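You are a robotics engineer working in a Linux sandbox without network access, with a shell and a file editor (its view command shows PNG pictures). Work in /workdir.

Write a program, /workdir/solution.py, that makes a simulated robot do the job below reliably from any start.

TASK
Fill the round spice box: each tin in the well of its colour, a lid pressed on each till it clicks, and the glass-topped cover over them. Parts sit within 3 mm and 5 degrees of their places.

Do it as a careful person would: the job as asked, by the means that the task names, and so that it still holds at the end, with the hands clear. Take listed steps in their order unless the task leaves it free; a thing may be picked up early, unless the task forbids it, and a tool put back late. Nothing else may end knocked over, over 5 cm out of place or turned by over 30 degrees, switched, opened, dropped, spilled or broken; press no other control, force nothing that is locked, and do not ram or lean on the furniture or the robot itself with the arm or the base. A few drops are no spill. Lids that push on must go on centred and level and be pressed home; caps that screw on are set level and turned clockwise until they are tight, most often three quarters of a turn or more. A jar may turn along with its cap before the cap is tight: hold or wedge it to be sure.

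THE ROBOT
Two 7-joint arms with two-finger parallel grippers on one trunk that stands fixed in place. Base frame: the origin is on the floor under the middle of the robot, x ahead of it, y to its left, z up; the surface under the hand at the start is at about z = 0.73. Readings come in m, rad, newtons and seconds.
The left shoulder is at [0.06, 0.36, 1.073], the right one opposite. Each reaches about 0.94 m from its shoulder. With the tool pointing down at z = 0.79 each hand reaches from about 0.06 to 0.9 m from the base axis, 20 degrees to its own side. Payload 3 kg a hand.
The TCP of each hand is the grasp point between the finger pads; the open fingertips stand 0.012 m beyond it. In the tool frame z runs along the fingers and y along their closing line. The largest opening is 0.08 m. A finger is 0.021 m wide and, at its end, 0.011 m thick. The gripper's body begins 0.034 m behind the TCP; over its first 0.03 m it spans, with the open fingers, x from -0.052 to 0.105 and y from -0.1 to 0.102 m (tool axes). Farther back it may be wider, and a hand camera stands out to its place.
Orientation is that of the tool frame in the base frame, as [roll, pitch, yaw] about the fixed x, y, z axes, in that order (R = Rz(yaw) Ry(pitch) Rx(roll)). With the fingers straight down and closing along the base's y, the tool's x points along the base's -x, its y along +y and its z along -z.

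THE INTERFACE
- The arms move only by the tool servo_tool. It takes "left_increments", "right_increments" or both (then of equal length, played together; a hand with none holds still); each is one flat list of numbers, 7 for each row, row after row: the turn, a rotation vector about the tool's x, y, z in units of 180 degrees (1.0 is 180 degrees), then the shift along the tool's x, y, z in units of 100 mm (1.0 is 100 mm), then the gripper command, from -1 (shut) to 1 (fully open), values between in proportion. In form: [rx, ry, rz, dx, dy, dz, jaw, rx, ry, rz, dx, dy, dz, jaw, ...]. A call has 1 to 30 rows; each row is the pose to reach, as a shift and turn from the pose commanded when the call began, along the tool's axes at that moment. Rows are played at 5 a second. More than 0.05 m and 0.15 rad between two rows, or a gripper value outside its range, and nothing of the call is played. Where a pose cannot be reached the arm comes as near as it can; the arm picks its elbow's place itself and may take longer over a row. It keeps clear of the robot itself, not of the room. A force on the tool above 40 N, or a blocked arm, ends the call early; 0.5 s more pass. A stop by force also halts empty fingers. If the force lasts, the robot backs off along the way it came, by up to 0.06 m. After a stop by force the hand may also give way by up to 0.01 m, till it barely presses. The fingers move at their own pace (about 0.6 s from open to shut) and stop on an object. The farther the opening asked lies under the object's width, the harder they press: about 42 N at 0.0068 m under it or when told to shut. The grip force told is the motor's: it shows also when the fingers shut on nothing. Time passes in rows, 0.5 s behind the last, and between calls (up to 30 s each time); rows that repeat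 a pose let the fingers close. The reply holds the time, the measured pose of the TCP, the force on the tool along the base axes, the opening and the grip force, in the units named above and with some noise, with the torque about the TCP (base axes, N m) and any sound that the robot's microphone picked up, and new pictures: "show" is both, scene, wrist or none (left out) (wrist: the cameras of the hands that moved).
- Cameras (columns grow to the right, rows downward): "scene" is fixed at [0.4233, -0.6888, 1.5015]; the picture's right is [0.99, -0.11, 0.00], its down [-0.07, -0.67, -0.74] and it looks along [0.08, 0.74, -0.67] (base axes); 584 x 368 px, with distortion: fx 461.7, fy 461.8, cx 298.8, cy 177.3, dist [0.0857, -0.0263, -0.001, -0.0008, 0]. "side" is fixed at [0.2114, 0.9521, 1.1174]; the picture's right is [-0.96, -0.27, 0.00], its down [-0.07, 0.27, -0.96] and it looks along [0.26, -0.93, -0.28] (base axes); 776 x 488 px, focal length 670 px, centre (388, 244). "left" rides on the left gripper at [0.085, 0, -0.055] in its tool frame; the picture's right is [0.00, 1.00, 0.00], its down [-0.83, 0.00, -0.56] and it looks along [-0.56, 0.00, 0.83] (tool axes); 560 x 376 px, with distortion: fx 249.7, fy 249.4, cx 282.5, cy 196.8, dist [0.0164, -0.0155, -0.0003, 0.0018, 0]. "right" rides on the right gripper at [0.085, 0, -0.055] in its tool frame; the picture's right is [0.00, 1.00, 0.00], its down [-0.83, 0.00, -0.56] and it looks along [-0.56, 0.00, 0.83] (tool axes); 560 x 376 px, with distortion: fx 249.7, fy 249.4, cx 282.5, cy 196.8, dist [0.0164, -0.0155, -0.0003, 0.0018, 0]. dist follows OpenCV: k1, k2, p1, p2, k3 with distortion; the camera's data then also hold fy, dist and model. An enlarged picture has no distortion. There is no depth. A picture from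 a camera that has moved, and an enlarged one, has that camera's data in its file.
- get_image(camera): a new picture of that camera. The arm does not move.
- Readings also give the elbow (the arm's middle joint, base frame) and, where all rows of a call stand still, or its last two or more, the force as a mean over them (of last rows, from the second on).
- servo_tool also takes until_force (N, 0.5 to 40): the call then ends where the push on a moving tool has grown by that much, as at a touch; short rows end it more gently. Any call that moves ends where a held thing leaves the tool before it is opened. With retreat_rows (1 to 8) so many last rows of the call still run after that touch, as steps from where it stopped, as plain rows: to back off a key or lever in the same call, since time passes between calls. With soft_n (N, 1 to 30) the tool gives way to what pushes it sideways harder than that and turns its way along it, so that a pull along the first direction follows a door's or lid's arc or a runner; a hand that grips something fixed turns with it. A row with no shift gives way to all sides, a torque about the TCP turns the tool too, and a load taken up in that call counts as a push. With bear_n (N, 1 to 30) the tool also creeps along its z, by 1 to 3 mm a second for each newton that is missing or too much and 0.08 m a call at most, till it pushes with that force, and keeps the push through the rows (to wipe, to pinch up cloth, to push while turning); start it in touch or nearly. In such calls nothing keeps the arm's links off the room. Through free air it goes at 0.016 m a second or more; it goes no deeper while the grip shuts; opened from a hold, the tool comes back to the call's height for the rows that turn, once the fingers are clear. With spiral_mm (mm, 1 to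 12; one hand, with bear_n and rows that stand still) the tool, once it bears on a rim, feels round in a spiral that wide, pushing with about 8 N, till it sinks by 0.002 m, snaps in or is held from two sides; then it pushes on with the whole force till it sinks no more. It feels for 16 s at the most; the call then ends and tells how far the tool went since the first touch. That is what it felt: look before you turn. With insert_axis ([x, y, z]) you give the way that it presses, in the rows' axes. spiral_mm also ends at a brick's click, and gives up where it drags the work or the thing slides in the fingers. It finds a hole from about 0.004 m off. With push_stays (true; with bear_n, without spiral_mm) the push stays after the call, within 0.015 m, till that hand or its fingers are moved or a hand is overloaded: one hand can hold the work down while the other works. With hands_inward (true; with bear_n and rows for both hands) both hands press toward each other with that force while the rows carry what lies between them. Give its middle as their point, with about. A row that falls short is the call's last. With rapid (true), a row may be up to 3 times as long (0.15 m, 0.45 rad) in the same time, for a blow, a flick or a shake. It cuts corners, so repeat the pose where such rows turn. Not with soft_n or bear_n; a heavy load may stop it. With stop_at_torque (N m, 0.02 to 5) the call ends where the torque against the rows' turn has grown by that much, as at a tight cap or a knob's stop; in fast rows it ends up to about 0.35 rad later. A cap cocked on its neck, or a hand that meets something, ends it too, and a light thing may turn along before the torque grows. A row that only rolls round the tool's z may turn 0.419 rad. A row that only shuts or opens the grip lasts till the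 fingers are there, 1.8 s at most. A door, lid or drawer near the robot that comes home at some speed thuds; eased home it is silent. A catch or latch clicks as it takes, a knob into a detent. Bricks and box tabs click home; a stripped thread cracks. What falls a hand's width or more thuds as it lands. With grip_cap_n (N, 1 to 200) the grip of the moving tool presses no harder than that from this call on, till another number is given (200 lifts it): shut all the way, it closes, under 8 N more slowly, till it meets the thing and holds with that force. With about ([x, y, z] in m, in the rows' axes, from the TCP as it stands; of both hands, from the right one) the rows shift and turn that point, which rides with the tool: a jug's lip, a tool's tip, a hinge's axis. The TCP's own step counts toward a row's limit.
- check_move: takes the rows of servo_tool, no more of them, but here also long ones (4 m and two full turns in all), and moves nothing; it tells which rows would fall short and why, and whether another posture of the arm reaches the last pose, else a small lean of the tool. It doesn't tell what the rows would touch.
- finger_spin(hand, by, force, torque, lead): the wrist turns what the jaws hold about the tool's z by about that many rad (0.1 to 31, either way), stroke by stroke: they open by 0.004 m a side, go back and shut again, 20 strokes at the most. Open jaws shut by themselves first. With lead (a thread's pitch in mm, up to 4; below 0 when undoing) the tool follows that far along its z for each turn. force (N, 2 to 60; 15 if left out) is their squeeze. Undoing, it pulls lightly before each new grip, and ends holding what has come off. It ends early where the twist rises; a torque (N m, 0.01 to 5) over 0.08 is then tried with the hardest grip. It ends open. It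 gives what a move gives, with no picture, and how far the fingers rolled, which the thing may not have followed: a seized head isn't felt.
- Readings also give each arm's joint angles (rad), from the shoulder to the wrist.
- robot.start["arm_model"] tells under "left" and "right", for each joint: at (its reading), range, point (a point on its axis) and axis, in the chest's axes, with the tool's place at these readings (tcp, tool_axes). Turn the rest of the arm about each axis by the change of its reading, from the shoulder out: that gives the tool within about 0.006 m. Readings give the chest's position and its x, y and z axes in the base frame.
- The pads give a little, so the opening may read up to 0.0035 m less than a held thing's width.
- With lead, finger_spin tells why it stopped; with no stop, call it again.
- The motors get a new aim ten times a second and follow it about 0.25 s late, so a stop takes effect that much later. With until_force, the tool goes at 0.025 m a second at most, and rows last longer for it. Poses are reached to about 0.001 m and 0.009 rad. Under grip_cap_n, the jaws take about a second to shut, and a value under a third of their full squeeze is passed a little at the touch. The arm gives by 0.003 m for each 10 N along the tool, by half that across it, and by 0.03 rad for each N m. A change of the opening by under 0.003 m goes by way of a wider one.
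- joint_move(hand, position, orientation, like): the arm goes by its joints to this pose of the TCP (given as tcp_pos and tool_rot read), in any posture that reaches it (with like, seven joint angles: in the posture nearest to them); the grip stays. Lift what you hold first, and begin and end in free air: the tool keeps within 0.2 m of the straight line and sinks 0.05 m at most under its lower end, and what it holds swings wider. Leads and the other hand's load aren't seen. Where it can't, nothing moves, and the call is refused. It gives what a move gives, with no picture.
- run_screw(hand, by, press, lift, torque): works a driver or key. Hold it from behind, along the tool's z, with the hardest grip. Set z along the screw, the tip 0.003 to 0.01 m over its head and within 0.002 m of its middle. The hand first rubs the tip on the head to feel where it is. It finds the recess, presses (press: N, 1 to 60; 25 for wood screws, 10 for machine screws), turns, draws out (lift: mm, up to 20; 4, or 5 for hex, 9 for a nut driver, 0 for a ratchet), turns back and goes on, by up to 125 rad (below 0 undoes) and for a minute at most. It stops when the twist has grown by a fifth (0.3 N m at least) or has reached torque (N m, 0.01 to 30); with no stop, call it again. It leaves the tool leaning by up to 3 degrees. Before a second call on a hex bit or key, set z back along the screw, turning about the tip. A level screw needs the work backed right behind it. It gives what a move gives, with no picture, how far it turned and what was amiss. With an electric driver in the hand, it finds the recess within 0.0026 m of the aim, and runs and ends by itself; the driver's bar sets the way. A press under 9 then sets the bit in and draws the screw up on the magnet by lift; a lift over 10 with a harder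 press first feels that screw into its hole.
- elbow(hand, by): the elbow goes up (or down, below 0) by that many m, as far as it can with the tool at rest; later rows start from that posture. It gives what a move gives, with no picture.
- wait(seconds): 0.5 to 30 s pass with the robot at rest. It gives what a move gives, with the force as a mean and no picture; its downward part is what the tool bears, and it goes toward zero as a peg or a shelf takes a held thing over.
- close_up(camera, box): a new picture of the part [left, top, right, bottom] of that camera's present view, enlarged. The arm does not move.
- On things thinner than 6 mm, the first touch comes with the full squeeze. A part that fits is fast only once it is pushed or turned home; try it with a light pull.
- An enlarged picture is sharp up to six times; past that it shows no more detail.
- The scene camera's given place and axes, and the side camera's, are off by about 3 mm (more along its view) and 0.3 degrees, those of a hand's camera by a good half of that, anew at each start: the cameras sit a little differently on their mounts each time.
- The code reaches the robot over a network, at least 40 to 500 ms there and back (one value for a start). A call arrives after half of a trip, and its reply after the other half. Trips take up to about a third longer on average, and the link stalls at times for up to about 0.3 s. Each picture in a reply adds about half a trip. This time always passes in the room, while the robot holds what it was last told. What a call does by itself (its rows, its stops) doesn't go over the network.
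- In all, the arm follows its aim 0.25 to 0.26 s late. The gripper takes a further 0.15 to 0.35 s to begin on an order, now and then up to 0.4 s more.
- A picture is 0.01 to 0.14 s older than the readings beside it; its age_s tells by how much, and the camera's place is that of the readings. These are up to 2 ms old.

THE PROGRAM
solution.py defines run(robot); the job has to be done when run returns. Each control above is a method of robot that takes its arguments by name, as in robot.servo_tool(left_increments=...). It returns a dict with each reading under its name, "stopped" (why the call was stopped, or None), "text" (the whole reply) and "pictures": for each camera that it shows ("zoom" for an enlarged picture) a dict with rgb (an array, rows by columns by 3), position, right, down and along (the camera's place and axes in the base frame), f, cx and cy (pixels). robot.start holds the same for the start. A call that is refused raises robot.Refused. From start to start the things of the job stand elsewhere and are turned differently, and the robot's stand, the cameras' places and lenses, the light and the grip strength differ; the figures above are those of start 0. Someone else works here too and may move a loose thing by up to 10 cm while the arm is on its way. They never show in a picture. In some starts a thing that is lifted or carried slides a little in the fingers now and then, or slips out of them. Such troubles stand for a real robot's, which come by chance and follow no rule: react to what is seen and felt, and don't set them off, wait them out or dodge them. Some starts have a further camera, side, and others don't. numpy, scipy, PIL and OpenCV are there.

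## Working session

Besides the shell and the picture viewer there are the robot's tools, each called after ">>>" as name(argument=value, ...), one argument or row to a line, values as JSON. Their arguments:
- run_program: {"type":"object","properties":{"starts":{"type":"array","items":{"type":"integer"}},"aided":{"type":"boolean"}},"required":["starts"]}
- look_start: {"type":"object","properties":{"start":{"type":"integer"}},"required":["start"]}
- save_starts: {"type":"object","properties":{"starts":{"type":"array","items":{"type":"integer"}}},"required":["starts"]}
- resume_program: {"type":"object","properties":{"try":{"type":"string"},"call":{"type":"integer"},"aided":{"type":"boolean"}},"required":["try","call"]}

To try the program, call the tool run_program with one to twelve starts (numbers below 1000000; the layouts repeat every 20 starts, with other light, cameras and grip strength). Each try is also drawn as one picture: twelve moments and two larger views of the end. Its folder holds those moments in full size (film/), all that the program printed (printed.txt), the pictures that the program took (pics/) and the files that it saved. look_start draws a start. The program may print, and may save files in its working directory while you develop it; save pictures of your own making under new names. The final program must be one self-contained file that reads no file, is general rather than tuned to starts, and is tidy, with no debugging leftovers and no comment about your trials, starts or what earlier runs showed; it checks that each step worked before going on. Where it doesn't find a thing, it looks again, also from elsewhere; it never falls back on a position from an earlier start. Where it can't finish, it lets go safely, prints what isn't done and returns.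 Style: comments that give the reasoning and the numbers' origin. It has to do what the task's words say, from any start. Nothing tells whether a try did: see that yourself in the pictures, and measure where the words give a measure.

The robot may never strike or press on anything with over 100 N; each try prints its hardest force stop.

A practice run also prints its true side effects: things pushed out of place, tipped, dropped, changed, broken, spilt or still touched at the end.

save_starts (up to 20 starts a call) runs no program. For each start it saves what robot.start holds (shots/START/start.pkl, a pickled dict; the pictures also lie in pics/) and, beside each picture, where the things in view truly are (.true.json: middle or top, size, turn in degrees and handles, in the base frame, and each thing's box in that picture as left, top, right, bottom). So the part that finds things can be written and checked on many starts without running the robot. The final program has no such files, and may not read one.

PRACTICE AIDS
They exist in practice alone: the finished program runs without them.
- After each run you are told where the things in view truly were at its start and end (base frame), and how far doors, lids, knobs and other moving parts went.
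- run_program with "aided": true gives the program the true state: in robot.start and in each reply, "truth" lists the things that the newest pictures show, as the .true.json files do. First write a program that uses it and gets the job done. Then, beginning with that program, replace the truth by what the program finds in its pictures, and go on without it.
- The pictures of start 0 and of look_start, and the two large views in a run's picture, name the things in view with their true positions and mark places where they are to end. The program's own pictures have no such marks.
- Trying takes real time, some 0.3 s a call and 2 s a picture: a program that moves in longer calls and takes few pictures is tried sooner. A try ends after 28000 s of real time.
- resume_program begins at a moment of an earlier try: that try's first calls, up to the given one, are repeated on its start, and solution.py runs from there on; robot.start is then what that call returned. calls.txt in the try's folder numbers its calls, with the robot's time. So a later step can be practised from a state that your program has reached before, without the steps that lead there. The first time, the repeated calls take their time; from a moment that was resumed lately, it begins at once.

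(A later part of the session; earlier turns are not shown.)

>>> run_program(
  starts=[180,181,182,183,184,185,186,187,188,189],
)

```text
start 180: the program ran to its end; ended at 617 s after 292 calls; force stops 0; side effects: none; picture: runs/034_start180/film.png
truly, at the start (base frame, m): round spice block middle [0.453, 0.077, 0.745], turned -86.0 degrees; green cardamom tin middle [0.443, 0.251, 0.752], turned -119.0 degrees; red cloves tin middle [0.712, 0.35, 0.752], turned -90.0 degrees; yellow ginger tin middle [0.378, 0.341, 0.752], turned -121.0 degrees; blue cinnamon tin middle [0.539, 0.274, 0.752], turned -157.0 degrees; white pepper tin middle [0.353, 0.245, 0.752], turned 54.0 degrees; purple fennel tin middle [0.455, 0.328, 0.752], turned -72.0 degrees; black nutmeg tin middle [0.539, 0.359, 0.752], turned 20.0 degrees; glass-topped cover middle [0.429, -0.168, 0.768], turned -94.0 degrees; window lid middle [0.635, 0.271, 0.736], turned 105.0 degrees; window lid middle [0.623, 0.18, 0.736], turned 126.0 degrees; window lid middle [0.635, 0.365, 0.736], turned -9.0 degrees; window lid middle [0.641, 0.016, 0.736], turned 103.0 degrees; window lid middle [0.613, -0.062, 0.736], turned 96.0 degrees; window lid middle [0.752, -0.253, 0.736], turned -86.0 degrees; window lid middle [0.669, -0.213, 0.736], turned 12.0 degrees
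truly, at the end (base frame, m): round spice block middle [0.453, 0.077, 0.745], turned -86.0 degrees; green cardamom tin middle [0.452, 0.077, 0.764], turned -120.0 degrees; red cloves tin middle [0.457, 0.009, 0.764], turned -30.0 degrees; yellow ginger tin middle [0.513, 0.048, 0.764], turned -155.0 degrees; blue cinnamon tin middle [0.509, 0.116, 0.764], turned -157.0 degrees; white pepper tin middle [0.447, 0.145, 0.764], turned 84.0 degrees; purple fennel tin middle [0.391, 0.107, 0.764], turned -107.0 degrees; black nutmeg tin middle [0.397, 0.04, 0.764], turned 20.0 degrees; glass-topped cover middle [0.452, 0.078, 0.79], turned -94.0 degrees; window lid middle [0.447, 0.145, 0.784], turned 20.0 degrees; window lid middle [0.509, 0.116, 0.784], turned 106.0 degrees; window lid middle [0.452, 0.077, 0.784], turned -35.0 degrees; window lid middle [0.391, 0.107, 0.784], turned 123.0 degrees; window lid middle [0.513, 0.048, 0.784], turned 66.0 degrees; window lid middle [0.457, 0.009, 0.784], turned -111.0 degrees; window lid middle [0.397, 0.04, 0.784], turned 48.0 degrees

start 181: the program ran to its end; ended at 574 s after 316 calls; force stops 0; side effects: none; picture: runs/034_start181/film.png
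truly, at the start (base frame, m): round spice block middle [0.465, -0.014, 0.745], turned -94.0 degrees; green cardamom tin middle [0.456, 0.15, 0.752], turned -125.0 degrees; red cloves tin middle [0.61, 0.241, 0.752], turned 26.0 degrees; yellow ginger tin middle [0.364, 0.264, 0.752], turned -171.0 degrees; blue cinnamon tin middle [0.533, 0.153, 0.752], turned -75.0 degrees; white pepper tin middle [0.358, 0.186, 0.752], turned -53.0 degrees; purple fennel tin middle [0.453, 0.241, 0.752], turned -66.0 degrees; black nutmeg tin middle [0.532, 0.261, 0.752], turned 52.0 degrees; glass-topped cover middle [0.433, -0.287, 0.768], turned -113.0 degrees; window lid middle [0.616, 0.145, 0.736], turned -98.0 degrees; window lid middle [0.645, 0.07, 0.736], turned 168.0 degrees; window lid middle [0.652, -0.012, 0.736], turned 77.0 degrees; window lid middle [0.636, -0.101, 0.736], turned 79.0 degrees; window lid middle [0.626, -0.181, 0.736], turned 95.0 degrees; window lid middle [0.621, -0.257, 0.736], turned 99.0 degrees; window lid middle [0.642, -0.338, 0.736], turned 40.0 degrees
truly, at the end (base frame, m): round spice block middle [0.465, -0.014, 0.745], turned -94.0 degrees; green cardamom tin middle [0.466, -0.013, 0.764], turned -124.0 degrees; red cloves tin middle [0.461, -0.081, 0.764], turned 61.0 degrees; yellow ginger tin middle [0.522, -0.052, 0.764], turned -176.0 degrees; blue cinnamon tin middle [0.527, 0.016, 0.764], turned -78.0 degrees; white pepper tin middle [0.471, 0.055, 0.764], turned -28.0 degrees; purple fennel tin middle [0.409, 0.025, 0.764], turned -105.0 degrees; black nutmeg tin middle [0.404, -0.043, 0.764], turned 51.0 degrees; glass-topped cover middle [0.466, -0.013, 0.79], turned -113.0 degrees; window lid middle [0.466, -0.013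, 0.784], turned -69.0 degrees; window lid middle [0.471, 0.055, 0.784], turned -137.0 degrees; window lid middle [0.409, 0.025, 0.784], turned 47.0 degrees; window lid middle [0.527, 0.016, 0.784], turned 79.0 degrees; window lid middle [0.404, -0.043, 0.784], turned 96.0 degrees; window lid middle [0.522, -0.052, 0.784], turned 69.0 degrees; window lid middle [0.461, -0.081, 0.784], turned 65.0 degrees
Looking again: a tin is no longer where it was seen

start 182: the program ran to its end; ended at 517 s after 291 calls; force stops 0; side effects: none; picture: runs/034_start182/film.png
truly, at the start (base frame, m): round spice block middle [0.451, 0.079, 0.745], turned -93.0 degrees; green cardamom tin middle [0.458, 0.245, 0.752], turned -120.0 degrees; red cloves tin middle [0.73, 0.364, 0.752], turned 63.0 degrees; yellow ginger tin middle [0.361, 0.35, 0.752], turned -131.0 degrees; blue cinnamon tin middle [0.544, 0.24, 0.752], turned -74.0 degrees; white pepper tin middle [0.377, 0.256, 0.752], turned -88.0 degrees; purple fennel tin middle [0.459, 0.331, 0.752], turned 169.0 degrees; black nutmeg tin middle [0.572, 0.313, 0.752], turned 102.0 degrees; glass-topped cover middle [0.469, -0.157, 0.768], turned -89.0 degrees; window lid middle [0.626, 0.239, 0.736], turned 75.0 degrees; window lid middle [0.618, 0.16, 0.736], turned 104.0 degrees; window lid middle [0.621, 0.078, 0.736], turned 89.0 degrees; window lid middle [0.63, 0.007, 0.736], turned 90.0 degrees; window lid middle [0.626, -0.082, 0.736], turned 92.0 degrees; window lid middle [0.628, -0.204, 0.736], turned 97.0 degrees; window lid middle [0.733, -0.229, 0.736], turned 136.0 degrees
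truly, at the end (base frame, m): round spice block middle [0.451, 0.079, 0.745], turned -93.0 degrees; green cardamom tin middle [0.45, 0.079, 0.764], turned -120.0 degrees; red cloves tin middle [0.446, 0.011, 0.764], turned 123.0 degrees; yellow ginger tin middle [0.506, 0.041, 0.764], turned -171.0 degrees; blue cinnamon tin middle [0.511, 0.11, 0.764], turned -73.0 degrees; white pepper tin middle [0.455, 0.147, 0.764], turned -63.0 degrees; purple fennel tin middle [0.393, 0.116, 0.764], turned 130.0 degrees; black nutmeg tin middle [0.389, 0.049, 0.764], turned 102.0 degrees; glass-topped cover middle [0.45, 0.079, 0.79], turned -89.0 degrees; window lid middle [0.45, 0.079, 0.784], turned 74.0 degrees; window lid middle [0.455, 0.147, 0.784], turned -145.0 degrees; window lid middle [0.393, 0.116, 0.784], turned 88.0 degrees; window lid middle [0.511, 0.11, 0.784], turned 49.0 degrees; window lid middle [0.389, 0.049, 0.784], turned 161.0 degrees; window lid middle [0.506, 0.041, 0.784], turned 71.0 degrees; window lid middle [0.446, 0.011, 0.784], turned 96.0 degrees

start 183: the program ran to its end; ended at 508 s after 292 calls; force stops 0; side effects: none; picture: runs/034_start183/film.png
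truly, at the start (base frame, m): round spice block middle [0.388, 0.035, 0.745], turned -84.0 degrees; green cardamom tin middle [0.407, 0.236, 0.752], turned -116.0 degrees; red cloves tin middle [0.644, 0.275, 0.752], turned -10.0 degrees; yellow ginger tin middle [0.319, 0.289, 0.752], turned -113.0 degrees; blue cinnamon tin middle [0.493, 0.197, 0.752], turned -87.0 degrees; white pepper tin middle [0.309, 0.199, 0.752], turned -65.0 degrees; purple fennel tin middle [0.403, 0.308, 0.752], turned -89.0 degrees; black nutmeg tin middle [0.518, 0.275, 0.752], turned -65.0 degrees; glass-topped cover middle [0.402, -0.223, 0.768], turned -86.0 degrees; window lid middle [0.585, 0.193, 0.736], turned 102.0 degrees; window lid middle [0.556, 0.111, 0.736], turned 88.0 degrees; window lid middle [0.587, 0.041, 0.736], turned 94.0 degrees; window lid middle [0.555, -0.034, 0.736], turned 100.0 degrees; window lid middle [0.581, -0.299, 0.736], turned -116.0 degrees; window lid middle [0.576, -0.143, 0.736], turned 95.0 degrees; window lid middle [0.685, -0.284, 0.736], turned 49.0 degrees
truly, at the end (base frame, m): round spice block middle [0.388, 0.036, 0.745], turned -84.0 degrees; green cardamom tin middle [0.388, 0.036, 0.764], turned -116.0 degrees; red cloves tin middle [0.395, -0.031, 0.764], turned 56.0 degrees; yellow ginger tin middle [0.45, 0.008, 0.764], turned -137.0 degrees; blue cinnamon tin middle [0.443, 0.075, 0.764], turned -87.0 degrees; white pepper tin middle [0.381, 0.104, 0.764], turned -90.0 degrees; purple fennel tin middle [0.326, 0.064, 0.764], turned -119.0 degrees; black nutmeg tin middle [0.333, -0.004, 0.764], turned -65.0 degrees; glass-topped cover middle [0.387, 0.036, 0.79], turned -86.0 degrees; window lid middle [0.388, 0.036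, 0.784], turned 82.0 degrees; window lid middle [0.381, 0.104, 0.784], turned 140.0 degrees; window lid middle [0.443, 0.075, 0.784], turned 69.0 degrees; window lid middle [0.326, 0.064, 0.784], turned 70.0 degrees; window lid middle [0.395, -0.031, 0.784], turned -80.0 degrees; window lid middle [0.45, 0.008, 0.784], turned 71.0 degrees; window lid middle [0.333, -0.004, 0.784], turned 8.0 degrees

start 184: the program ran to its end; ended at 630 s after 293 calls; force stops 0; side effects: none; picture: runs/034_start184/film.png
truly, at the start (base frame, m): round spice block middle [0.405, -0.029, 0.745], turned -92.0 degrees; green cardamom tin middle [0.513, 0.132, 0.752], turned -9.0 degrees; red cloves tin middle [0.569, 0.228, 0.752], turned -108.0 degrees; yellow ginger tin middle [0.277, 0.222, 0.752], turned -153.0 degrees; blue cinnamon tin middle [0.652, 0.252, 0.752], turned -140.0 degrees; white pepper tin middle [0.373, 0.143, 0.752], turned 51.0 degrees; purple fennel tin middle [0.37, 0.231, 0.752], turned -74.0 degrees; black nutmeg tin middle [0.448, 0.233, 0.752], turned -71.0 degrees; glass-topped cover middle [0.392, -0.271, 0.768], turned -89.0 degrees; window lid middle [0.602, 0.138, 0.736], turned 88.0 degrees; window lid middle [0.565, 0.06, 0.736], turned 76.0 degrees; window lid middle [0.575, -0.021, 0.736], turned 96.0 degrees; window lid middle [0.573, -0.104, 0.736], turned 83.0 degrees; window lid middle [0.59, -0.18, 0.736], turned 83.0 degrees; window lid middle [0.578, -0.261, 0.736], turned 71.0 degrees; window lid middle [0.581, -0.37, 0.736], turned 151.0 degrees
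truly, at the end (base frame, m): round spice block middle [0.405, -0.029, 0.745], turned -92.0 degrees; green cardamom tin middle [0.405, -0.029, 0.764], turned -8.0 degrees; red cloves tin middle [0.402, -0.097, 0.764], turned -73.0 degrees; yellow ginger tin middle [0.462, -0.065, 0.764], turned 168.0 degrees; blue cinnamon tin middle [0.465, 0.003, 0.764], turned -140.0 degrees; white pepper tin middle [0.406, 0.039, 0.764], turned 22.0 degrees; purple fennel tin middle [0.347, 0.007, 0.764], turned -114.0 degrees; black nutmeg tin middle [0.345, -0.062, 0.764], turned -71.0 degrees; glass-topped cover middle [0.404, -0.029, 0.79], turned -89.0 degrees; window lid middle [0.405, -0.029, 0.784], turned 113.0 degrees; window lid middle [0.406, 0.039, 0.784], turned 50.0 degrees; window lid middle [0.347, 0.007, 0.784], turned 105.0 degrees; window lid middle [0.465, 0.003, 0.784], turned 128.0 degrees; window lid middle [0.345, -0.062, 0.784], turned 94.0 degrees; window lid middle [0.462, -0.065, 0.784], turned 36.0 degrees; window lid middle [0.402, -0.097, 0.784], turned 176.0 degrees

start 185: the program ran to its end; ended at 601 s after 348 calls; force stops 0; side effects: none; picture: runs/034_start185/film.png
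truly, at the start (base frame, m): round spice block middle [0.502, 0.04, 0.745], turned -87.0 degrees; green cardamom tin middle [0.502, 0.197, 0.752], turned -109.0 degrees; red cloves tin middle [0.811, 0.252, 0.752], turned 10.0 degrees; yellow ginger tin middle [0.424, 0.309, 0.752], turned 114.0 degrees; blue cinnamon tin middle [0.602, 0.199, 0.752], turned -88.0 degrees; white pepper tin middle [0.422, 0.231, 0.752], turned 146.0 degrees; purple fennel tin middle [0.514, 0.284, 0.752], turned -96.0 degrees; black nutmeg tin middle [0.662, 0.295, 0.752], turned -62.0 degrees; glass-topped cover middle [0.479, -0.216, 0.768], turned 172.0 degrees; window lid middle [0.682, 0.192, 0.736], turned 96.0 degrees; window lid middle [0.661, 0.109, 0.736], turned 82.0 degrees; window lid middle [0.658, 0.034, 0.736], turned 95.0 degrees; window lid middle [0.673, -0.062, 0.736], turned 91.0 degrees; window lid middle [0.662, -0.146, 0.736], turned -125.0 degrees; window lid middle [0.824, -0.261, 0.736], turned 172.0 degrees; window lid middle [0.664, -0.293, 0.736], turned 120.0 degrees
truly, at the end (base frame, m): round spice block middle [0.502, 0.04, 0.745], turned -87.0 degrees; green cardamom tin middle [0.502, 0.039, 0.764], turned -109.0 degrees; red cloves tin middle [0.505, -0.029, 0.764], turned 126.0 degrees; yellow ginger tin middle [0.563, 0.009, 0.764], turned 48.0 degrees; blue cinnamon tin middle [0.558, 0.077, 0.764], turned -88.0 degrees; white pepper tin middle [0.498, 0.108, 0.764], turned 121.0 degrees; purple fennel tin middle [0.441, 0.07, 0.764], turned -132.0 degrees; black nutmeg tin middle [0.445, 0.002, 0.764], turned -62.0 degrees; glass-topped cover middle [0.502, 0.039, 0.79], turned 172.0 degrees; window lid middle [0.502, 0.039, 0.784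], turned 66.0 degrees; window lid middle [0.498, 0.108, 0.784], turned 92.0 degrees; window lid middle [0.558, 0.077, 0.784], turned 76.0 degrees; window lid middle [0.441, 0.07, 0.784], turned 106.0 degrees; window lid middle [0.563, 0.009, 0.784], turned -160.0 degrees; window lid middle [0.445, 0.002, 0.784], turned 127.0 degrees; window lid middle [0.505, -0.029, 0.784], turned 95.0 degrees
Looking again: the hand touched something beside a lid

start 186: the program ran to its end; ended at 589 s after 291 calls; force stops 0; side effects: none; picture: runs/034_start186/film.png
truly, at the start (base frame, m): round spice block middle [0.4, -0.026, 0.745], turned -92.0 degrees; green cardamom tin middle [0.64, 0.239, 0.752], turned -169.0 degrees; red cloves tin middle [0.568, 0.236, 0.752], turned -111.0 degrees; yellow ginger tin middle [0.308, 0.217, 0.752], turned -94.0 degrees; blue cinnamon tin middle [0.496, 0.134, 0.752], turned 32.0 degrees; white pepper tin middle [0.338, 0.132, 0.752], turned 111.0 degrees; purple fennel tin middle [0.393, 0.238, 0.752], turned -69.0 degrees; black nutmeg tin middle [0.479, 0.228, 0.752], turned -47.0 degrees; glass-topped cover middle [0.371, -0.267, 0.768], turned -95.0 degrees; window lid middle [0.58, 0.139, 0.736], turned 84.0 degrees; window lid middle [0.58, 0.069, 0.736], turned 90.0 degrees; window lid middle [0.591, 0.002, 0.736], turned 2.0 degrees; window lid middle [0.571, -0.072, 0.736], turned 3.0 degrees; window lid middle [0.586, -0.177, 0.736], turned -115.0 degrees; window lid middle [0.592, -0.281, 0.736], turned 88.0 degrees; window lid middle [0.556, -0.359, 0.736], turned -179.0 degrees
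truly, at the end (base frame, m): round spice block middle [0.4, -0.026, 0.745], turned -92.0 degrees; green cardamom tin middle [0.401, -0.025, 0.764], turned -169.0 degrees; red cloves tin middle [0.398, -0.094, 0.764], turned -76.0 degrees; yellow ginger tin middle [0.458, -0.061, 0.764], turned -99.0 degrees; blue cinnamon tin middle [0.46, 0.006, 0.764], turned 32.0 degrees; white pepper tin middle [0.403, 0.043, 0.764], turned 82.0 degrees; purple fennel tin middle [0.343, 0.01, 0.764], turned -109.0 degrees; black nutmeg tin middle [0.341, -0.058, 0.764], turned -47.0 degrees; glass-topped cover middle [0.401, -0.026, 0.79], turned -95.0 degrees; window lid middle [0.401, -0.025, 0.784], turned 94.0 degrees; window lid middle [0.403, 0.043, 0.784], turned 85.0 degrees; window lid middle [0.343, 0.01, 0.784], turned 7.0 degrees; window lid middle [0.46, 0.006, 0.784], turned 3.0 degrees; window lid middle [0.341, -0.058, 0.784], turned -30.0 degrees; window lid middle [0.458, -0.061, 0.784], turned 53.0 degrees; window lid middle [0.398, -0.094, 0.784], turned -149.0 degrees

start 187: the program ran to its end; ended at 746 s after 358 calls; force stops 0; side effects: none; picture: runs/034_start187/film.png
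truly, at the start (base frame, m): round spice block middle [0.41, -0.02, 0.745], turned -90.0 degrees; green cardamom tin middle [0.56, 0.233, 0.752], turned -151.0 degrees; red cloves tin middle [0.661, 0.213, 0.752], turned 126.0 degrees; yellow ginger tin middle [0.309, 0.21, 0.752], turned 66.0 degrees; blue cinnamon tin middle [0.42, 0.164, 0.752], turned -70.0 degrees; white pepper tin middle [0.323, 0.129, 0.752], turned -24.0 degrees; purple fennel tin middle [0.391, 0.249, 0.752], turned 29.0 degrees; black nutmeg tin middle [0.469, 0.249, 0.752], turned -22.0 degrees; glass-topped cover middle [0.388, -0.271, 0.768], turned -91.0 degrees; window lid middle [0.516, 0.142, 0.736], turned -178.0 degrees; window lid middle [0.575, 0.023, 0.736], turned 169.0 degrees; window lid middle [0.58, -0.163, 0.736], turned 88.0 degrees; window lid middle [0.584, -0.073, 0.736], turned 139.0 degrees; window lid middle [0.658, -0.315, 0.736], turned 104.0 degrees; window lid middle [0.57, -0.241, 0.736], turned 82.0 degrees; window lid middle [0.574, -0.319, 0.736], turned 82.0 degrees
truly, at the end (base frame, m): round spice block middle [0.41, -0.02, 0.745], turned -90.0 degrees; green cardamom tin middle [0.41, -0.019, 0.764], turned -151.0 degrees; red cloves tin middle [0.41, -0.087, 0.764], turned -145.0 degrees; yellow ginger tin middle [0.469, -0.053, 0.764], turned 46.0 degrees; blue cinnamon tin middle [0.469, 0.015, 0.764], turned -69.0 degrees; white pepper tin middle [0.409, 0.049, 0.764], turned -54.0 degrees; purple fennel tin middle [0.351, 0.014, 0.764], turned -6.0 degrees; black nutmeg tin middle [0.351, -0.054, 0.764], turned -22.0 degrees; glass-topped cover middle [0.409, -0.019, 0.79], turned -91.0 degrees; window lid middle [0.41, -0.019, 0.784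], turned 153.0 degrees; window lid middle [0.409, 0.049, 0.784], turned 104.0 degrees; window lid middle [0.351, 0.014, 0.784], turned 93.0 degrees; window lid middle [0.469, 0.015, 0.784], turned 149.0 degrees; window lid middle [0.351, -0.054, 0.784], turned 129.0 degrees; window lid middle [0.469, -0.053, 0.784], turned 45.0 degrees; window lid middle [0.41, -0.087, 0.784], turned 111.0 degrees
Looking again: a lid has tipped in the fingers

start 188: the program ran to its end; ended at 608 s after 348 calls; force stops 0; side effects: none; picture: runs/034_start188/film.png
truly, at the start (base frame, m): round spice block middle [0.56, -0.054, 0.745], turned -89.0 degrees; green cardamom tin middle [0.684, 0.206, 0.752], turned 177.0 degrees; red cloves tin middle [0.76, 0.201, 0.752], turned 51.0 degrees; yellow ginger tin middle [0.453, 0.206, 0.752], turned -154.0 degrees; blue cinnamon tin middle [0.637, 0.1, 0.752], turned -90.0 degrees; white pepper tin middle [0.417, 0.105, 0.752], turned -9.0 degrees; purple fennel tin middle [0.608, 0.215, 0.752], turned 168.0 degrees; black nutmeg tin middle [0.534, 0.112, 0.752], turned -147.0 degrees; glass-topped cover middle [0.554, -0.29, 0.768], turned -93.0 degrees; window lid middle [0.724, 0.123, 0.736], turned -89.0 degrees; window lid middle [0.742, 0.031, 0.736], turned 96.0 degrees; window lid middle [0.73, -0.056, 0.736], turned 84.0 degrees; window lid middle [0.71, -0.132, 0.736], turned 86.0 degrees; window lid middle [0.733, -0.23, 0.736], turned 118.0 degrees; window lid middle [0.719, -0.374, 0.736], turned -120.0 degrees; window lid middle [0.847, -0.357, 0.736], turned 164.0 degrees
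truly, at the end (base frame, m): round spice block middle [0.56, -0.054, 0.745], turned -89.0 degrees; green cardamom tin middle [0.56, -0.054, 0.764], turned 177.0 degrees; red cloves tin middle [0.561, -0.122, 0.764], turned 91.0 degrees; yellow ginger tin middle [0.619, -0.087, 0.764], turned 171.0 degrees; blue cinnamon tin middle [0.618, -0.018, 0.764], turned -37.0 degrees; white pepper tin middle [0.559, 0.013, 0.764], turned -39.0 degrees; purple fennel tin middle [0.5, -0.021, 0.764], turned 134.0 degrees; black nutmeg tin middle [0.502, -0.09, 0.764], turned -161.0 degrees; glass-topped cover middle [0.559, -0.053, 0.79], turned -93.0 degrees; window lid middle [0.56, -0.054, 0.784], turned -120.0 degrees; window lid middle [0.559, 0.013, 0.784], turned 138.0 degrees; window lid middle [0.618, -0.018, 0.784], turned 53.0 degrees; window lid middle [0.5, -0.021, 0.784], turned 55.0 degrees; window lid middle [0.619, -0.087, 0.784], turned 89.0 degrees; window lid middle [0.561, -0.122, 0.784], turned 150.0 degrees; window lid middle [0.502, -0.09, 0.784], turned 119.0 degrees
Looking again: a tin is no longer where it was seen
Looking again: the tin slipped out of the left hand

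start 189: the program ran to its end; ended at 608 s after 290 calls; force stops 0; side effects: none; picture: runs/034_start189/film.png
truly, at the start (base frame, m): round spice block middle [0.51, 0.08, 0.745], turned -90.0 degrees; green cardamom tin middle [0.442, 0.255, 0.752], turned -94.0 degrees; red cloves tin middle [0.663, 0.329, 0.752], turned -107.0 degrees; yellow ginger tin middle [0.414, 0.319, 0.752], turned -90.0 degrees; blue cinnamon tin middle [0.613, 0.258, 0.752], turned -3.0 degrees; white pepper tin middle [0.682, 0.249, 0.752], turned -85.0 degrees; purple fennel tin middle [0.5, 0.323, 0.752], turned -103.0 degrees; black nutmeg tin middle [0.587, 0.328, 0.752], turned -63.0 degrees; glass-topped cover middle [0.524, -0.175, 0.768], turned -86.0 degrees; window lid middle [0.792, 0.325, 0.736], turned -18.0 degrees; window lid middle [0.667, 0.173, 0.736], turned 87.0 degrees; window lid middle [0.684, 0.104, 0.736], turned 88.0 degrees; window lid middle [0.673, 0.018, 0.736], turned 82.0 degrees; window lid middle [0.688, -0.066, 0.736], turned 87.0 degrees; window lid middle [0.696, -0.14, 0.736], turned 97.0 degrees; window lid middle [0.706, -0.25, 0.736], turned -160.0 degrees
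truly, at the end (base frame, m): round spice block middle [0.51, 0.08, 0.745], turned -90.0 degrees; green cardamom tin middle [0.509, 0.08, 0.764], turned -94.0 degrees; red cloves tin middle [0.51, 0.013, 0.764], turned -58.0 degrees; yellow ginger tin middle [0.568, 0.046, 0.764], turned -130.0 degrees; blue cinnamon tin middle [0.568, 0.114, 0.764], turned -3.0 degrees; white pepper tin middle [0.509, 0.148, 0.764], turned -55.0 degrees; purple fennel tin middle [0.452, 0.115, 0.764], turned -143.0 degrees; black nutmeg tin middle [0.451, 0.046, 0.764], turned -63.0 degrees; glass-topped cover middle [0.509, 0.081, 0.79], turned -86.0 degrees; window lid middle [0.509, 0.08, 0.784], turned -28.0 degrees; window lid middle [0.509, 0.148, 0.784], turned 63.0 degrees; window lid middle [0.568, 0.114, 0.784], turned 63.0 degrees; window lid middle [0.452, 0.115, 0.784], turned 123.0 degrees; window lid middle [0.568, 0.046, 0.784], turned 22.0 degrees; window lid middle [0.451, 0.046, 0.784], turned 132.0 degrees; window lid middle [0.51, 0.013, 0.784], turned -130.0 degrees
```

>>> run_program(
  starts=[190,191,192,193,194,195,196,197,198,199],
)

```text
start 190: the program ran to its end; ended at 650 s after 341 calls; force stops 0; side effects: none; picture: runs/035_start190/film.png
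truly, at the start (base frame, m): round spice block middle [0.42, -0.026, 0.745], turned -90.0 degrees; green cardamom tin middle [0.388, 0.139, 0.752], turned -116.0 degrees; red cloves tin middle [0.575, 0.217, 0.752], turned -91.0 degrees; yellow ginger tin middle [0.322, 0.247, 0.752], turned -92.0 degrees; blue cinnamon tin middle [0.503, 0.134, 0.752], turned 57.0 degrees; white pepper tin middle [0.308, 0.157, 0.752], turned 122.0 degrees; purple fennel tin middle [0.408, 0.214, 0.752], turned 10.0 degrees; black nutmeg tin middle [0.501, 0.225, 0.752], turned -76.0 degrees; glass-topped cover middle [0.414, -0.28, 0.768], turned -90.0 degrees; window lid middle [0.685, 0.219, 0.736], turned -147.0 degrees; window lid middle [0.582, 0.081, 0.736], turned 87.0 degrees; window lid middle [0.581, 0.007, 0.736], turned 82.0 degrees; window lid middle [0.69, -0.345, 0.736], turned 124.0 degrees; window lid middle [0.578, -0.21, 0.736], turned 105.0 degrees; window lid middle [0.574, -0.313, 0.736], turned -133.0 degrees; window lid middle [0.578, -0.081, 0.736], turned 16.0 degrees
truly, at the end (base frame, m): round spice block middle [0.42, -0.026, 0.745], turned -90.0 degrees; green cardamom tin middle [0.42, -0.026, 0.764], turned -116.0 degrees; red cloves tin middle [0.421, -0.094, 0.764], turned -51.0 degrees; yellow ginger tin middle [0.479, -0.059, 0.764], turned -127.0 degrees; blue cinnamon tin middle [0.479, 0.009, 0.764], turned 57.0 degrees; white pepper tin middle [0.419, 0.042, 0.764], turned 147.0 degrees; purple fennel tin middle [0.361, 0.008, 0.764], turned -31.0 degrees; black nutmeg tin middle [0.362, -0.06, 0.764], turned -76.0 degrees; glass-topped cover middle [0.42, -0.026, 0.79], turned -89.0 degrees; window lid middle [0.42, -0.026,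 0.784], turned -112.0 degrees; window lid middle [0.419, 0.042, 0.784], turned 22.0 degrees; window lid middle [0.479, 0.009, 0.784], turned 57.0 degrees; window lid middle [0.421, -0.094, 0.784], turned 146.0 degrees; window lid middle [0.479, -0.059, 0.784], turned 133.0 degrees; window lid middle [0.362, -0.06, 0.784], turned -88.0 degrees; window lid middle [0.361, 0.008, 0.784], turned 11.0 degrees
Looking again: a lid has tipped in the fingers

start 191: the program ran to its end; ended at 568 s after 318 calls; force stops 0; side effects: none; picture: runs/035_start191/film.png
truly, at the start (base frame, m): round spice block middle [0.447, 0.092, 0.745], turned -98.0 degrees; green cardamom tin middle [0.464, 0.286, 0.752], turned -158.0 degrees; red cloves tin middle [0.619, 0.328, 0.752], turned -108.0 degrees; yellow ginger tin middle [0.357, 0.359, 0.752], turned -92.0 degrees; blue cinnamon tin middle [0.56, 0.252, 0.752], turned -94.0 degrees; white pepper tin middle [0.386, 0.265, 0.752], turned 119.0 degrees; purple fennel tin middle [0.649, 0.252, 0.752], turned -21.0 degrees; black nutmeg tin middle [0.543, 0.334, 0.752], turned 155.0 degrees; glass-topped cover middle [0.473, -0.158, 0.768], turned -93.0 degrees; window lid middle [0.73, 0.341, 0.736], turned 95.0 degrees; window lid middle [0.612, 0.178, 0.736], turned 87.0 degrees; window lid middle [0.633, 0.097, 0.736], turned -123.0 degrees; window lid middle [0.626, 0.015, 0.736], turned 98.0 degrees; window lid middle [0.635, -0.076, 0.736], turned 109.0 degrees; window lid middle [0.642, -0.151, 0.736], turned 92.0 degrees; window lid middle [0.725, -0.254, 0.736], turned 96.0 degrees
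truly, at the end (base frame, m): round spice block middle [0.447, 0.092, 0.745], turned -98.0 degrees; green cardamom tin middle [0.447, 0.092, 0.764], turned -158.0 degrees; red cloves tin middle [0.438, 0.025, 0.764], turned -73.0 degrees; yellow ginger tin middle [0.5, 0.051, 0.764], turned -136.0 degrees; blue cinnamon tin middle [0.51, 0.118, 0.764], turned -94.0 degrees; white pepper tin middle [0.455, 0.159, 0.764], turned 139.0 degrees; purple fennel tin middle [0.394, 0.134, 0.764], turned -66.0 degrees; black nutmeg tin middle [0.384, 0.067, 0.764], turned 155.0 degrees; glass-topped cover middle [0.446, 0.093, 0.79], turned -93.0 degrees; window lid middle [0.447, 0.092, 0.784], turned 116.0 degrees; window lid middle [0.455, 0.159, 0.784], turned 123.0 degrees; window lid middle [0.394, 0.134, 0.784], turned -178.0 degrees; window lid middle [0.51, 0.118, 0.784], turned 107.0 degrees; window lid middle [0.384, 0.067, 0.784], turned 103.0 degrees; window lid middle [0.5, 0.051, 0.784], turned 53.0 degrees; window lid middle [0.438, 0.025, 0.784], turned 96.0 degrees
Looking again: the hand touched something beside a lid

start 192: the program ran to its end; ended at 603 s after 333 calls; force stops 0; side effects: none; picture: runs/035_start192/film.png
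truly, at the start (base frame, m): round spice block middle [0.574, 0.063, 0.745], turned -87.0 degrees; green cardamom tin middle [0.554, 0.229, 0.752], turned 143.0 degrees; red cloves tin middle [0.876, 0.284, 0.752], turned -159.0 degrees; yellow ginger tin middle [0.437, 0.354, 0.752], turned -68.0 degrees; blue cinnamon tin middle [0.637, 0.248, 0.752], turned -161.0 degrees; white pepper tin middle [0.482, 0.23, 0.752], turned -86.0 degrees; purple fennel tin middle [0.546, 0.337, 0.752], turned 138.0 degrees; black nutmeg tin middle [0.712, 0.372, 0.752], turned 138.0 degrees; glass-topped cover middle [0.564, -0.173, 0.768], turned 0.0 degrees; window lid middle [0.779, 0.284, 0.736], turned 29.0 degrees; window lid middle [0.737, 0.16, 0.736], turned 79.0 degrees; window lid middle [0.73, 0.088, 0.736], turned 90.0 degrees; window lid middle [0.739, -0.031, 0.736], turned 102.0 degrees; window lid middle [0.729, -0.133, 0.736], turned 137.0 degrees; window lid middle [0.848, -0.263, 0.736], turned 113.0 degrees; window lid middle [0.724, -0.229, 0.736], turned 78.0 degrees
truly, at the end (base frame, m): round spice block middle [0.574, 0.064, 0.745], turned -87.0 degrees; green cardamom tin middle [0.574, 0.064, 0.764], turned 141.0 degrees; red cloves tin middle [0.577, -0.004, 0.764], turned -54.0 degrees; yellow ginger tin middle [0.635, 0.033, 0.764], turned -103.0 degrees; blue cinnamon tin middle [0.631, 0.101, 0.764], turned -161.0 degrees; white pepper tin middle [0.57, 0.132, 0.764], turned -55.0 degrees; purple fennel tin middle [0.513, 0.096, 0.764], turned 104.0 degrees; black nutmeg tin middle [0.516, 0.027, 0.764], turned 138.0 degrees; glass-topped cover middle [0.574, 0.064, 0.79], turned 0.0 degrees; window lid middle [0.574, 0.064, 0.784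], turned 23.0 degrees; window lid middle [0.57, 0.132, 0.784], turned 89.0 degrees; window lid middle [0.631, 0.101, 0.784], turned 65.0 degrees; window lid middle [0.513, 0.096, 0.784], turned 82.0 degrees; window lid middle [0.635, 0.033, 0.784], turned 106.0 degrees; window lid middle [0.577, -0.004, 0.784], turned 73.0 degrees; window lid middle [0.516, 0.027, 0.784], turned 122.0 degrees

start 193: the program ran to its end; ended at 540 s after 290 calls; force stops 0; side effects: none; picture: runs/035_start193/film.png
truly, at the start (base frame, m): round spice block middle [0.435, 0.023, 0.745], turned -88.0 degrees; green cardamom tin middle [0.422, 0.181, 0.752], turned -133.0 degrees; red cloves tin middle [0.617, 0.272, 0.752], turned -111.0 degrees; yellow ginger tin middle [0.374, 0.282, 0.752], turned -54.0 degrees; blue cinnamon tin middle [0.536, 0.274, 0.752], turned 94.0 degrees; white pepper tin middle [0.343, 0.189, 0.752], turned -89.0 degrees; purple fennel tin middle [0.502, 0.184, 0.752], turned -75.0 degrees; black nutmeg tin middle [0.728, 0.28, 0.752], turned 26.0 degrees; glass-topped cover middle [0.422, -0.235, 0.768], turned 108.0 degrees; window lid middle [0.63, 0.2, 0.736], turned 90.0 degrees; window lid middle [0.617, 0.127, 0.736], turned 109.0 degrees; window lid middle [0.634, 0.005, 0.736], turned 115.0 degrees; window lid middle [0.611, -0.122, 0.736], turned 3.0 degrees; window lid middle [0.743, -0.296, 0.736], turned -108.0 degrees; window lid middle [0.608, -0.213, 0.736], turned 92.0 degrees; window lid middle [0.633, -0.296, 0.736], turned 17.0 degrees
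truly, at the end (base frame, m): round spice block middle [0.436, 0.023, 0.745], turned -88.0 degrees; green cardamom tin middle [0.435, 0.023, 0.764], turned -135.0 degrees; red cloves tin middle [0.437, -0.044, 0.764], turned -72.0 degrees; yellow ginger tin middle [0.495, -0.008, 0.764], turned -88.0 degrees; blue cinnamon tin middle [0.493, 0.06, 0.764], turned 94.0 degrees; white pepper tin middle [0.433, 0.091, 0.764], turned -59.0 degrees; purple fennel tin middle [0.376, 0.056, 0.764], turned -110.0 degrees; black nutmeg tin middle [0.378, -0.012, 0.764], turned 86.0 degrees; glass-topped cover middle [0.435, 0.024, 0.79], turned 108.0 degrees; window lid middle [0.435, 0.023, 0.784], turned 95.0 degrees; window lid middle [0.433, 0.091, 0.784], turned 76.0 degrees; window lid middle [0.493, 0.06, 0.784], turned 89.0 degrees; window lid middle [0.376, 0.056, 0.784], turned -22.0 degrees; window lid middle [0.437, -0.044, 0.784], turned -113.0 degrees; window lid middle [0.495, -0.008, 0.784], turned 63.0 degrees; window lid middle [0.378, -0.012, 0.784], turned 51.0 degrees

start 194: the program ran to its end; ended at 602 s after 349 calls; force stops 0; side effects: none; picture: runs/035_start194/film.png
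truly, at the start (base frame, m): round spice block middle [0.503, 0.083, 0.745], turned -86.0 degrees; green cardamom tin middle [0.506, 0.263, 0.752], turned -134.0 degrees; red cloves tin middle [0.682, 0.328, 0.752], turned -101.0 degrees; yellow ginger tin middle [0.416, 0.328, 0.752], turned 37.0 degrees; blue cinnamon tin middle [0.58, 0.244, 0.752], turned -83.0 degrees; white pepper tin middle [0.41, 0.247, 0.752], turned -69.0 degrees; purple fennel tin middle [0.752, 0.324, 0.752], turned 178.0 degrees; black nutmeg tin middle [0.596, 0.34, 0.752], turned 125.0 degrees; glass-topped cover middle [0.515, -0.167, 0.768], turned 89.0 degrees; window lid middle [0.678, 0.258, 0.736], turned 97.0 degrees; window lid middle [0.673, 0.167, 0.736], turned 109.0 degrees; window lid middle [0.671, 0.083, 0.736], turned 48.0 degrees; window lid middle [0.672, 0.005, 0.736], turned 86.0 degrees; window lid middle [0.671, -0.064, 0.736], turned 94.0 degrees; window lid middle [0.67, -0.182, 0.736], turned -71.0 degrees; window lid middle [0.787, -0.242, 0.736], turned -37.0 degrees
truly, at the end (base frame, m): round spice block middle [0.503, 0.083, 0.745], turned -86.0 degrees; green cardamom tin middle [0.504, 0.083, 0.764], turned -140.0 degrees; red cloves tin middle [0.509, 0.016, 0.764], turned -56.0 degrees; yellow ginger tin middle [0.565, 0.054, 0.764], turned -12.0 degrees; blue cinnamon tin middle [0.559, 0.121, 0.764], turned -83.0 degrees; white pepper tin middle [0.498, 0.152, 0.764], turned -93.0 degrees; purple fennel tin middle [0.443, 0.112, 0.764], turned 177.0 degrees; black nutmeg tin middle [0.448, 0.044, 0.764], turned 125.0 degrees; glass-topped cover middle [0.502, 0.083, 0.79], turned 89.0 degrees; window lid middle [0.504, 0.083, 0.784],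 turned 72.0 degrees; window lid middle [0.498, 0.152, 0.784], turned 49.0 degrees; window lid middle [0.559, 0.121, 0.784], turned 3.0 degrees; window lid middle [0.443, 0.112, 0.784], turned 36.0 degrees; window lid middle [0.565, 0.054, 0.784], turned -6.0 degrees; window lid middle [0.448, 0.044, 0.784], turned -31.0 degrees; window lid middle [0.509, 0.016, 0.784], turned -82.0 degrees
Looking again: the tin slipped out of the left hand
Looking again: the hand touched something beside a lid

start 195: the program ran to its end; ended at 633 s after 307 calls; force stops 0; side effects: none; picture: runs/035_start195/film.png
truly, at the start (base frame, m): round spice block middle [0.467, 0.071, 0.745], turned -89.0 degrees; green cardamom tin middle [0.46, 0.24, 0.752], turned 80.0 degrees; red cloves tin middle [0.619, 0.345, 0.752], turned -82.0 degrees; yellow ginger tin middle [0.38, 0.355, 0.752], turned -131.0 degrees; blue cinnamon tin middle [0.54, 0.256, 0.752], turned -172.0 degrees; white pepper tin middle [0.369, 0.235, 0.752], turned -86.0 degrees; purple fennel tin middle [0.783, 0.311, 0.752], turned 102.0 degrees; black nutmeg tin middle [0.518, 0.341, 0.752], turned -60.0 degrees; glass-topped cover middle [0.454, -0.172, 0.768], turned -89.0 degrees; window lid middle [0.622, 0.271, 0.736], turned 73.0 degrees; window lid middle [0.626, 0.178, 0.736], turned 73.0 degrees; window lid middle [0.626, 0.08, 0.736], turned 102.0 degrees; window lid middle [0.622, 0.002, 0.736], turned 98.0 degrees; window lid middle [0.628, -0.072, 0.736], turned 81.0 degrees; window lid middle [0.625, -0.179, 0.736], turned -36.0 degrees; window lid middle [0.762, -0.258, 0.736], turned 25.0 degrees
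truly, at the end (base frame, m): round spice block middle [0.467, 0.071, 0.745], turned -89.0 degrees; green cardamom tin middle [0.467, 0.071, 0.764], turned 81.0 degrees; red cloves tin middle [0.469, 0.004, 0.764], turned -42.0 degrees; yellow ginger tin middle [0.527, 0.039, 0.764], turned -167.0 degrees; blue cinnamon tin middle [0.525, 0.107, 0.764], turned -172.0 degrees; white pepper tin middle [0.465, 0.139, 0.764], turned -56.0 degrees; purple fennel tin middle [0.407, 0.104, 0.764], turned 102.0 degrees; black nutmeg tin middle [0.409, 0.036, 0.764], turned -60.0 degrees; glass-topped cover middle [0.467, 0.072, 0.79], turned -89.0 degrees; window lid middle [0.467, 0.071, 0.784], turned 43.0 degrees; window lid middle [0.465, 0.139, 0.784], turned 43.0 degrees; window lid middle [0.525, 0.107, 0.784], turned 56.0 degrees; window lid middle [0.407, 0.104, 0.784], turned 103.0 degrees; window lid middle [0.527, 0.039, 0.784], turned 50.0 degrees; window lid middle [0.409, 0.036, 0.784], turned -1.0 degrees; window lid middle [0.469, 0.004, 0.784], turned 51.0 degrees

start 196: the program ran to its end; ended at 526 s after 290 calls; force stops 0; side effects: none; picture: runs/035_start196/film.png
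truly, at the start (base frame, m): round spice block middle [0.41, -0.02, 0.745], turned -90.0 degrees; green cardamom tin middle [0.412, 0.177, 0.752], turned -85.0 degrees; red cloves tin middle [0.396, 0.247, 0.752], turned -77.0 degrees; yellow ginger tin middle [0.321, 0.241, 0.752], turned 31.0 degrees; blue cinnamon tin middle [0.504, 0.143, 0.752], turned 159.0 degrees; white pepper tin middle [0.337, 0.145, 0.752], turned -99.0 degrees; purple fennel tin middle [0.65, 0.233, 0.752], turned -69.0 degrees; black nutmeg tin middle [0.532, 0.237, 0.752], turned -70.0 degrees; glass-topped cover middle [0.421, -0.249, 0.768], turned -90.0 degrees; window lid middle [0.581, 0.152, 0.736], turned 79.0 degrees; window lid middle [0.572, 0.065, 0.736], turned 89.0 degrees; window lid middle [0.582, -0.008, 0.736], turned 82.0 degrees; window lid middle [0.586, -0.101, 0.736], turned 87.0 degrees; window lid middle [0.59, -0.172, 0.736], turned 82.0 degrees; window lid middle [0.599, -0.269, 0.736], turned 81.0 degrees; window lid middle [0.705, -0.324, 0.736], turned 46.0 degrees
truly, at the end (base frame, m): round spice block middle [0.41, -0.02, 0.745], turned -90.0 degrees; green cardamom tin middle [0.41, -0.021, 0.764], turned -85.0 degrees; red cloves tin middle [0.409, -0.088, 0.764], turned -36.0 degrees; yellow ginger tin middle [0.468, -0.054, 0.764], turned 10.0 degrees; blue cinnamon tin middle [0.468, 0.013, 0.764], turned 159.0 degrees; white pepper tin middle [0.41, 0.047, 0.764], turned -129.0 degrees; purple fennel tin middle [0.351, 0.013, 0.764], turned -79.0 degrees; black nutmeg tin middle [0.351, -0.054, 0.764], turned -71.0 degrees; glass-topped cover middle [0.409, -0.02, 0.79], turned -89.0 degrees; window lid middle [0.41, -0.021, 0.784],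 turned 94.0 degrees; window lid middle [0.41, 0.047, 0.784], turned 69.0 degrees; window lid middle [0.468, 0.013, 0.784], turned 57.0 degrees; window lid middle [0.351, 0.013, 0.784], turned 98.0 degrees; window lid middle [0.468, -0.054, 0.784], turned -3.0 degrees; window lid middle [0.351, -0.054, 0.784], turned 115.0 degrees; window lid middle [0.409, -0.088, 0.784], turned 76.0 degrees

start 197: the program ran to its end; ended at 512 s after 302 calls; force stops 0; side effects: none; picture: runs/035_start197/film.png
truly, at the start (base frame, m): round spice block middle [0.38, 0.028, 0.745], turned -89.0 degrees; green cardamom tin middle [0.415, 0.204, 0.752], turned -124.0 degrees; red cloves tin middle [0.668, 0.268, 0.752], turned -103.0 degrees; yellow ginger tin middle [0.324, 0.267, 0.752], turned -84.0 degrees; blue cinnamon tin middle [0.49, 0.189, 0.752], turned -93.0 degrees; white pepper tin middle [0.328, 0.194, 0.752], turned -76.0 degrees; purple fennel tin middle [0.405, 0.285, 0.752], turned 65.0 degrees; black nutmeg tin middle [0.498, 0.295, 0.752], turned 180.0 degrees; glass-topped cover middle [0.377, -0.236, 0.768], turned -115.0 degrees; window lid middle [0.589, 0.269, 0.736], turned -78.0 degrees; window lid middle [0.572, 0.161, 0.736], turned 17.0 degrees; window lid middle [0.565, 0.053, 0.736], turned 69.0 degrees; window lid middle [0.586, -0.061, 0.736], turned 82.0 degrees; window lid middle [0.58, -0.295, 0.736], turned -170.0 degrees; window lid middle [0.59, -0.215, 0.736], turned 94.0 degrees; window lid middle [0.683, -0.305, 0.736], turned -15.0 degrees
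truly, at the end (base frame, m): round spice block middle [0.38, 0.028, 0.745], turned -89.0 degrees; green cardamom tin middle [0.38, 0.028, 0.764], turned -123.0 degrees; red cloves tin middle [0.38, -0.04, 0.764], turned -28.0 degrees; yellow ginger tin middle [0.439, -0.006, 0.764], turned -84.0 degrees; blue cinnamon tin middle [0.439, 0.063, 0.764], turned -94.0 degrees; white pepper tin middle [0.38, 0.095, 0.764], turned -106.0 degrees; purple fennel tin middle [0.322, 0.061, 0.764], turned 30.0 degrees; black nutmeg tin middle [0.321, -0.007, 0.764], turned 180.0 degrees; glass-topped cover middle [0.379, 0.028, 0.79], turned -115.0 degrees; window lid middle [0.38, 0.028, 0.784], turned -108.0 degrees; window lid middle [0.38, 0.095, 0.784], turned 52.0 degrees; window lid middle [0.439, 0.063, 0.784], turned 79.0 degrees; window lid middle [0.322, 0.061, 0.784], turned 56.0 degrees; window lid middle [0.321, -0.007, 0.784], turned -134.0 degrees; window lid middle [0.439, -0.006, 0.784], turned 45.0 degrees; window lid middle [0.38, -0.04, 0.784], turned -10.0 degrees

start 198: the program ran to its end; ended at 608 s after 321 calls; force stops 0; side effects: none; picture: runs/035_start198/film.png
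truly, at the start (base frame, m): round spice block middle [0.492, 0.087, 0.745], turned -91.0 degrees; green cardamom tin middle [0.498, 0.257, 0.752], turned -128.0 degrees; red cloves tin middle [0.612, 0.341, 0.752], turned -12.0 degrees; yellow ginger tin middle [0.41, 0.34, 0.752], turned -9.0 degrees; blue cinnamon tin middle [0.586, 0.235, 0.752], turned -96.0 degrees; white pepper tin middle [0.418, 0.24, 0.752], turned -98.0 degrees; purple fennel tin middle [0.533, 0.352, 0.752], turned 38.0 degrees; black nutmeg tin middle [0.724, 0.332, 0.752], turned -85.0 degrees; glass-topped cover middle [0.511, -0.171, 0.768], turned 9.0 degrees; window lid middle [0.689, 0.258, 0.736], turned 90.0 degrees; window lid middle [0.669, 0.175, 0.736], turned 106.0 degrees; window lid middle [0.68, 0.094, 0.736], turned 84.0 degrees; window lid middle [0.646, 0.013, 0.736], turned 106.0 degrees; window lid middle [0.68, -0.07, 0.736], turned 85.0 degrees; window lid middle [0.696, -0.146, 0.736], turned 88.0 degrees; window lid middle [0.737, -0.227, 0.736], turned -74.0 degrees
truly, at the end (base frame, m): round spice block middle [0.492, 0.087, 0.745], turned -91.0 degrees; green cardamom tin middle [0.491, 0.087, 0.764], turned -128.0 degrees; red cloves tin middle [0.49, 0.019, 0.764], turned 24.0 degrees; yellow ginger tin middle [0.55, 0.052, 0.764], turned -49.0 degrees; blue cinnamon tin middle [0.551, 0.121, 0.764], turned -96.0 degrees; white pepper tin middle [0.492, 0.155, 0.764], turned -68.0 degrees; purple fennel tin middle [0.433, 0.122, 0.764], turned -2.0 degrees; black nutmeg tin middle [0.432, 0.054, 0.764], turned -86.0 degrees; glass-topped cover middle [0.491, 0.088, 0.79], turned 9.0 degrees; window lid middle [0.491, 0.087, 0.784], turned 81.0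 degrees; window lid middle [0.492, 0.155, 0.784], turned 92.0 degrees; window lid middle [0.433, 0.122, 0.784], turned 53.0 degrees; window lid middle [0.551, 0.121, 0.784], turned 122.0 degrees; window lid middle [0.432, 0.054, 0.784], turned 120.0 degrees; window lid middle [0.55, 0.052, 0.784], turned 52.0 degrees; window lid middle [0.49, 0.019, 0.784], turned -5.0 degrees
Looking again: the fingers didn't close on a lid

start 199: the program ran to its end; ended at 838 s after 373 calls; force stops 0; side effects: none; picture: runs/035_start199/film.png
truly, at the start (base frame, m): round spice block middle [0.441, -0.075, 0.745], turned -90.0 degrees; green cardamom tin middle [0.446, 0.088, 0.752], turned -122.0 degrees; red cloves tin middle [0.593, 0.182, 0.752], turned -154.0 degrees; yellow ginger tin middle [0.382, 0.189, 0.752], turned -77.0 degrees; blue cinnamon tin middle [0.544, 0.088, 0.752], turned -78.0 degrees; white pepper tin middle [0.365, 0.095, 0.752], turned 135.0 degrees; purple fennel tin middle [0.489, 0.188, 0.752], turned -176.0 degrees; black nutmeg tin middle [0.738, 0.144, 0.752], turned -29.0 degrees; glass-topped cover middle [0.444, -0.319, 0.768], turned -97.0 degrees; window lid middle [0.622, 0.089, 0.736], turned 97.0 degrees; window lid middle [0.618, 0.01, 0.736], turned 88.0 degrees; window lid middle [0.596, -0.093, 0.736], turned 105.0 degrees; window lid middle [0.624, -0.165, 0.736], turned 0.0 degrees; window lid middle [0.631, -0.271, 0.736], turned -65.0 degrees; window lid middle [0.732, -0.391, 0.736], turned 41.0 degrees; window lid middle [0.626, -0.419, 0.736], turned 62.0 degrees
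truly, at the end (base frame, m): round spice block middle [0.441, -0.075, 0.745], turned -90.0 degrees; green cardamom tin middle [0.442, -0.076, 0.764], turned -122.0 degrees; red cloves tin middle [0.442, -0.143, 0.764], turned -114.0 degrees; yellow ginger tin middle [0.5, -0.109, 0.764], turned -112.0 degrees; blue cinnamon tin middle [0.5, -0.042, 0.764], turned -81.0 degrees; white pepper tin middle [0.441, -0.008, 0.764], turned 105.0 degrees; purple fennel tin middle [0.382, -0.042, 0.764], turned 149.0 degrees; black nutmeg tin middle [0.383, -0.111, 0.764], turned 26.0 degrees; glass-topped cover middle [0.444, -0.319, 0.768], turned -97.0 degrees; window lid middle [0.442, -0.076, 0.784], turned 97.0 degrees; window lid middle [0.441, -0.008, 0.784], turned -3.0 degrees; window lid middle [0.5, -0.042, 0.784], turned 89.0 degrees; window lid middle [0.382, -0.042, 0.784], turned 30.0 degrees; window lid middle [0.5, -0.109, 0.784], turned -100.0 degrees; window lid middle [0.795, -0.382, 0.736], turned 35.0 degrees; window lid middle [0.626, -0.419, 0.736], turned 62.0 degrees
Looking again: the hand touched something beside a lid
Looking again: the hand touched something beside a lid
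Looking again: the hand touched something beside a lid
Looking again: the hand touched something beside a lid
Looking again: the hand touched something beside a lid
Not done: the lid of the black tin, the lid of the red tin, the cover
```

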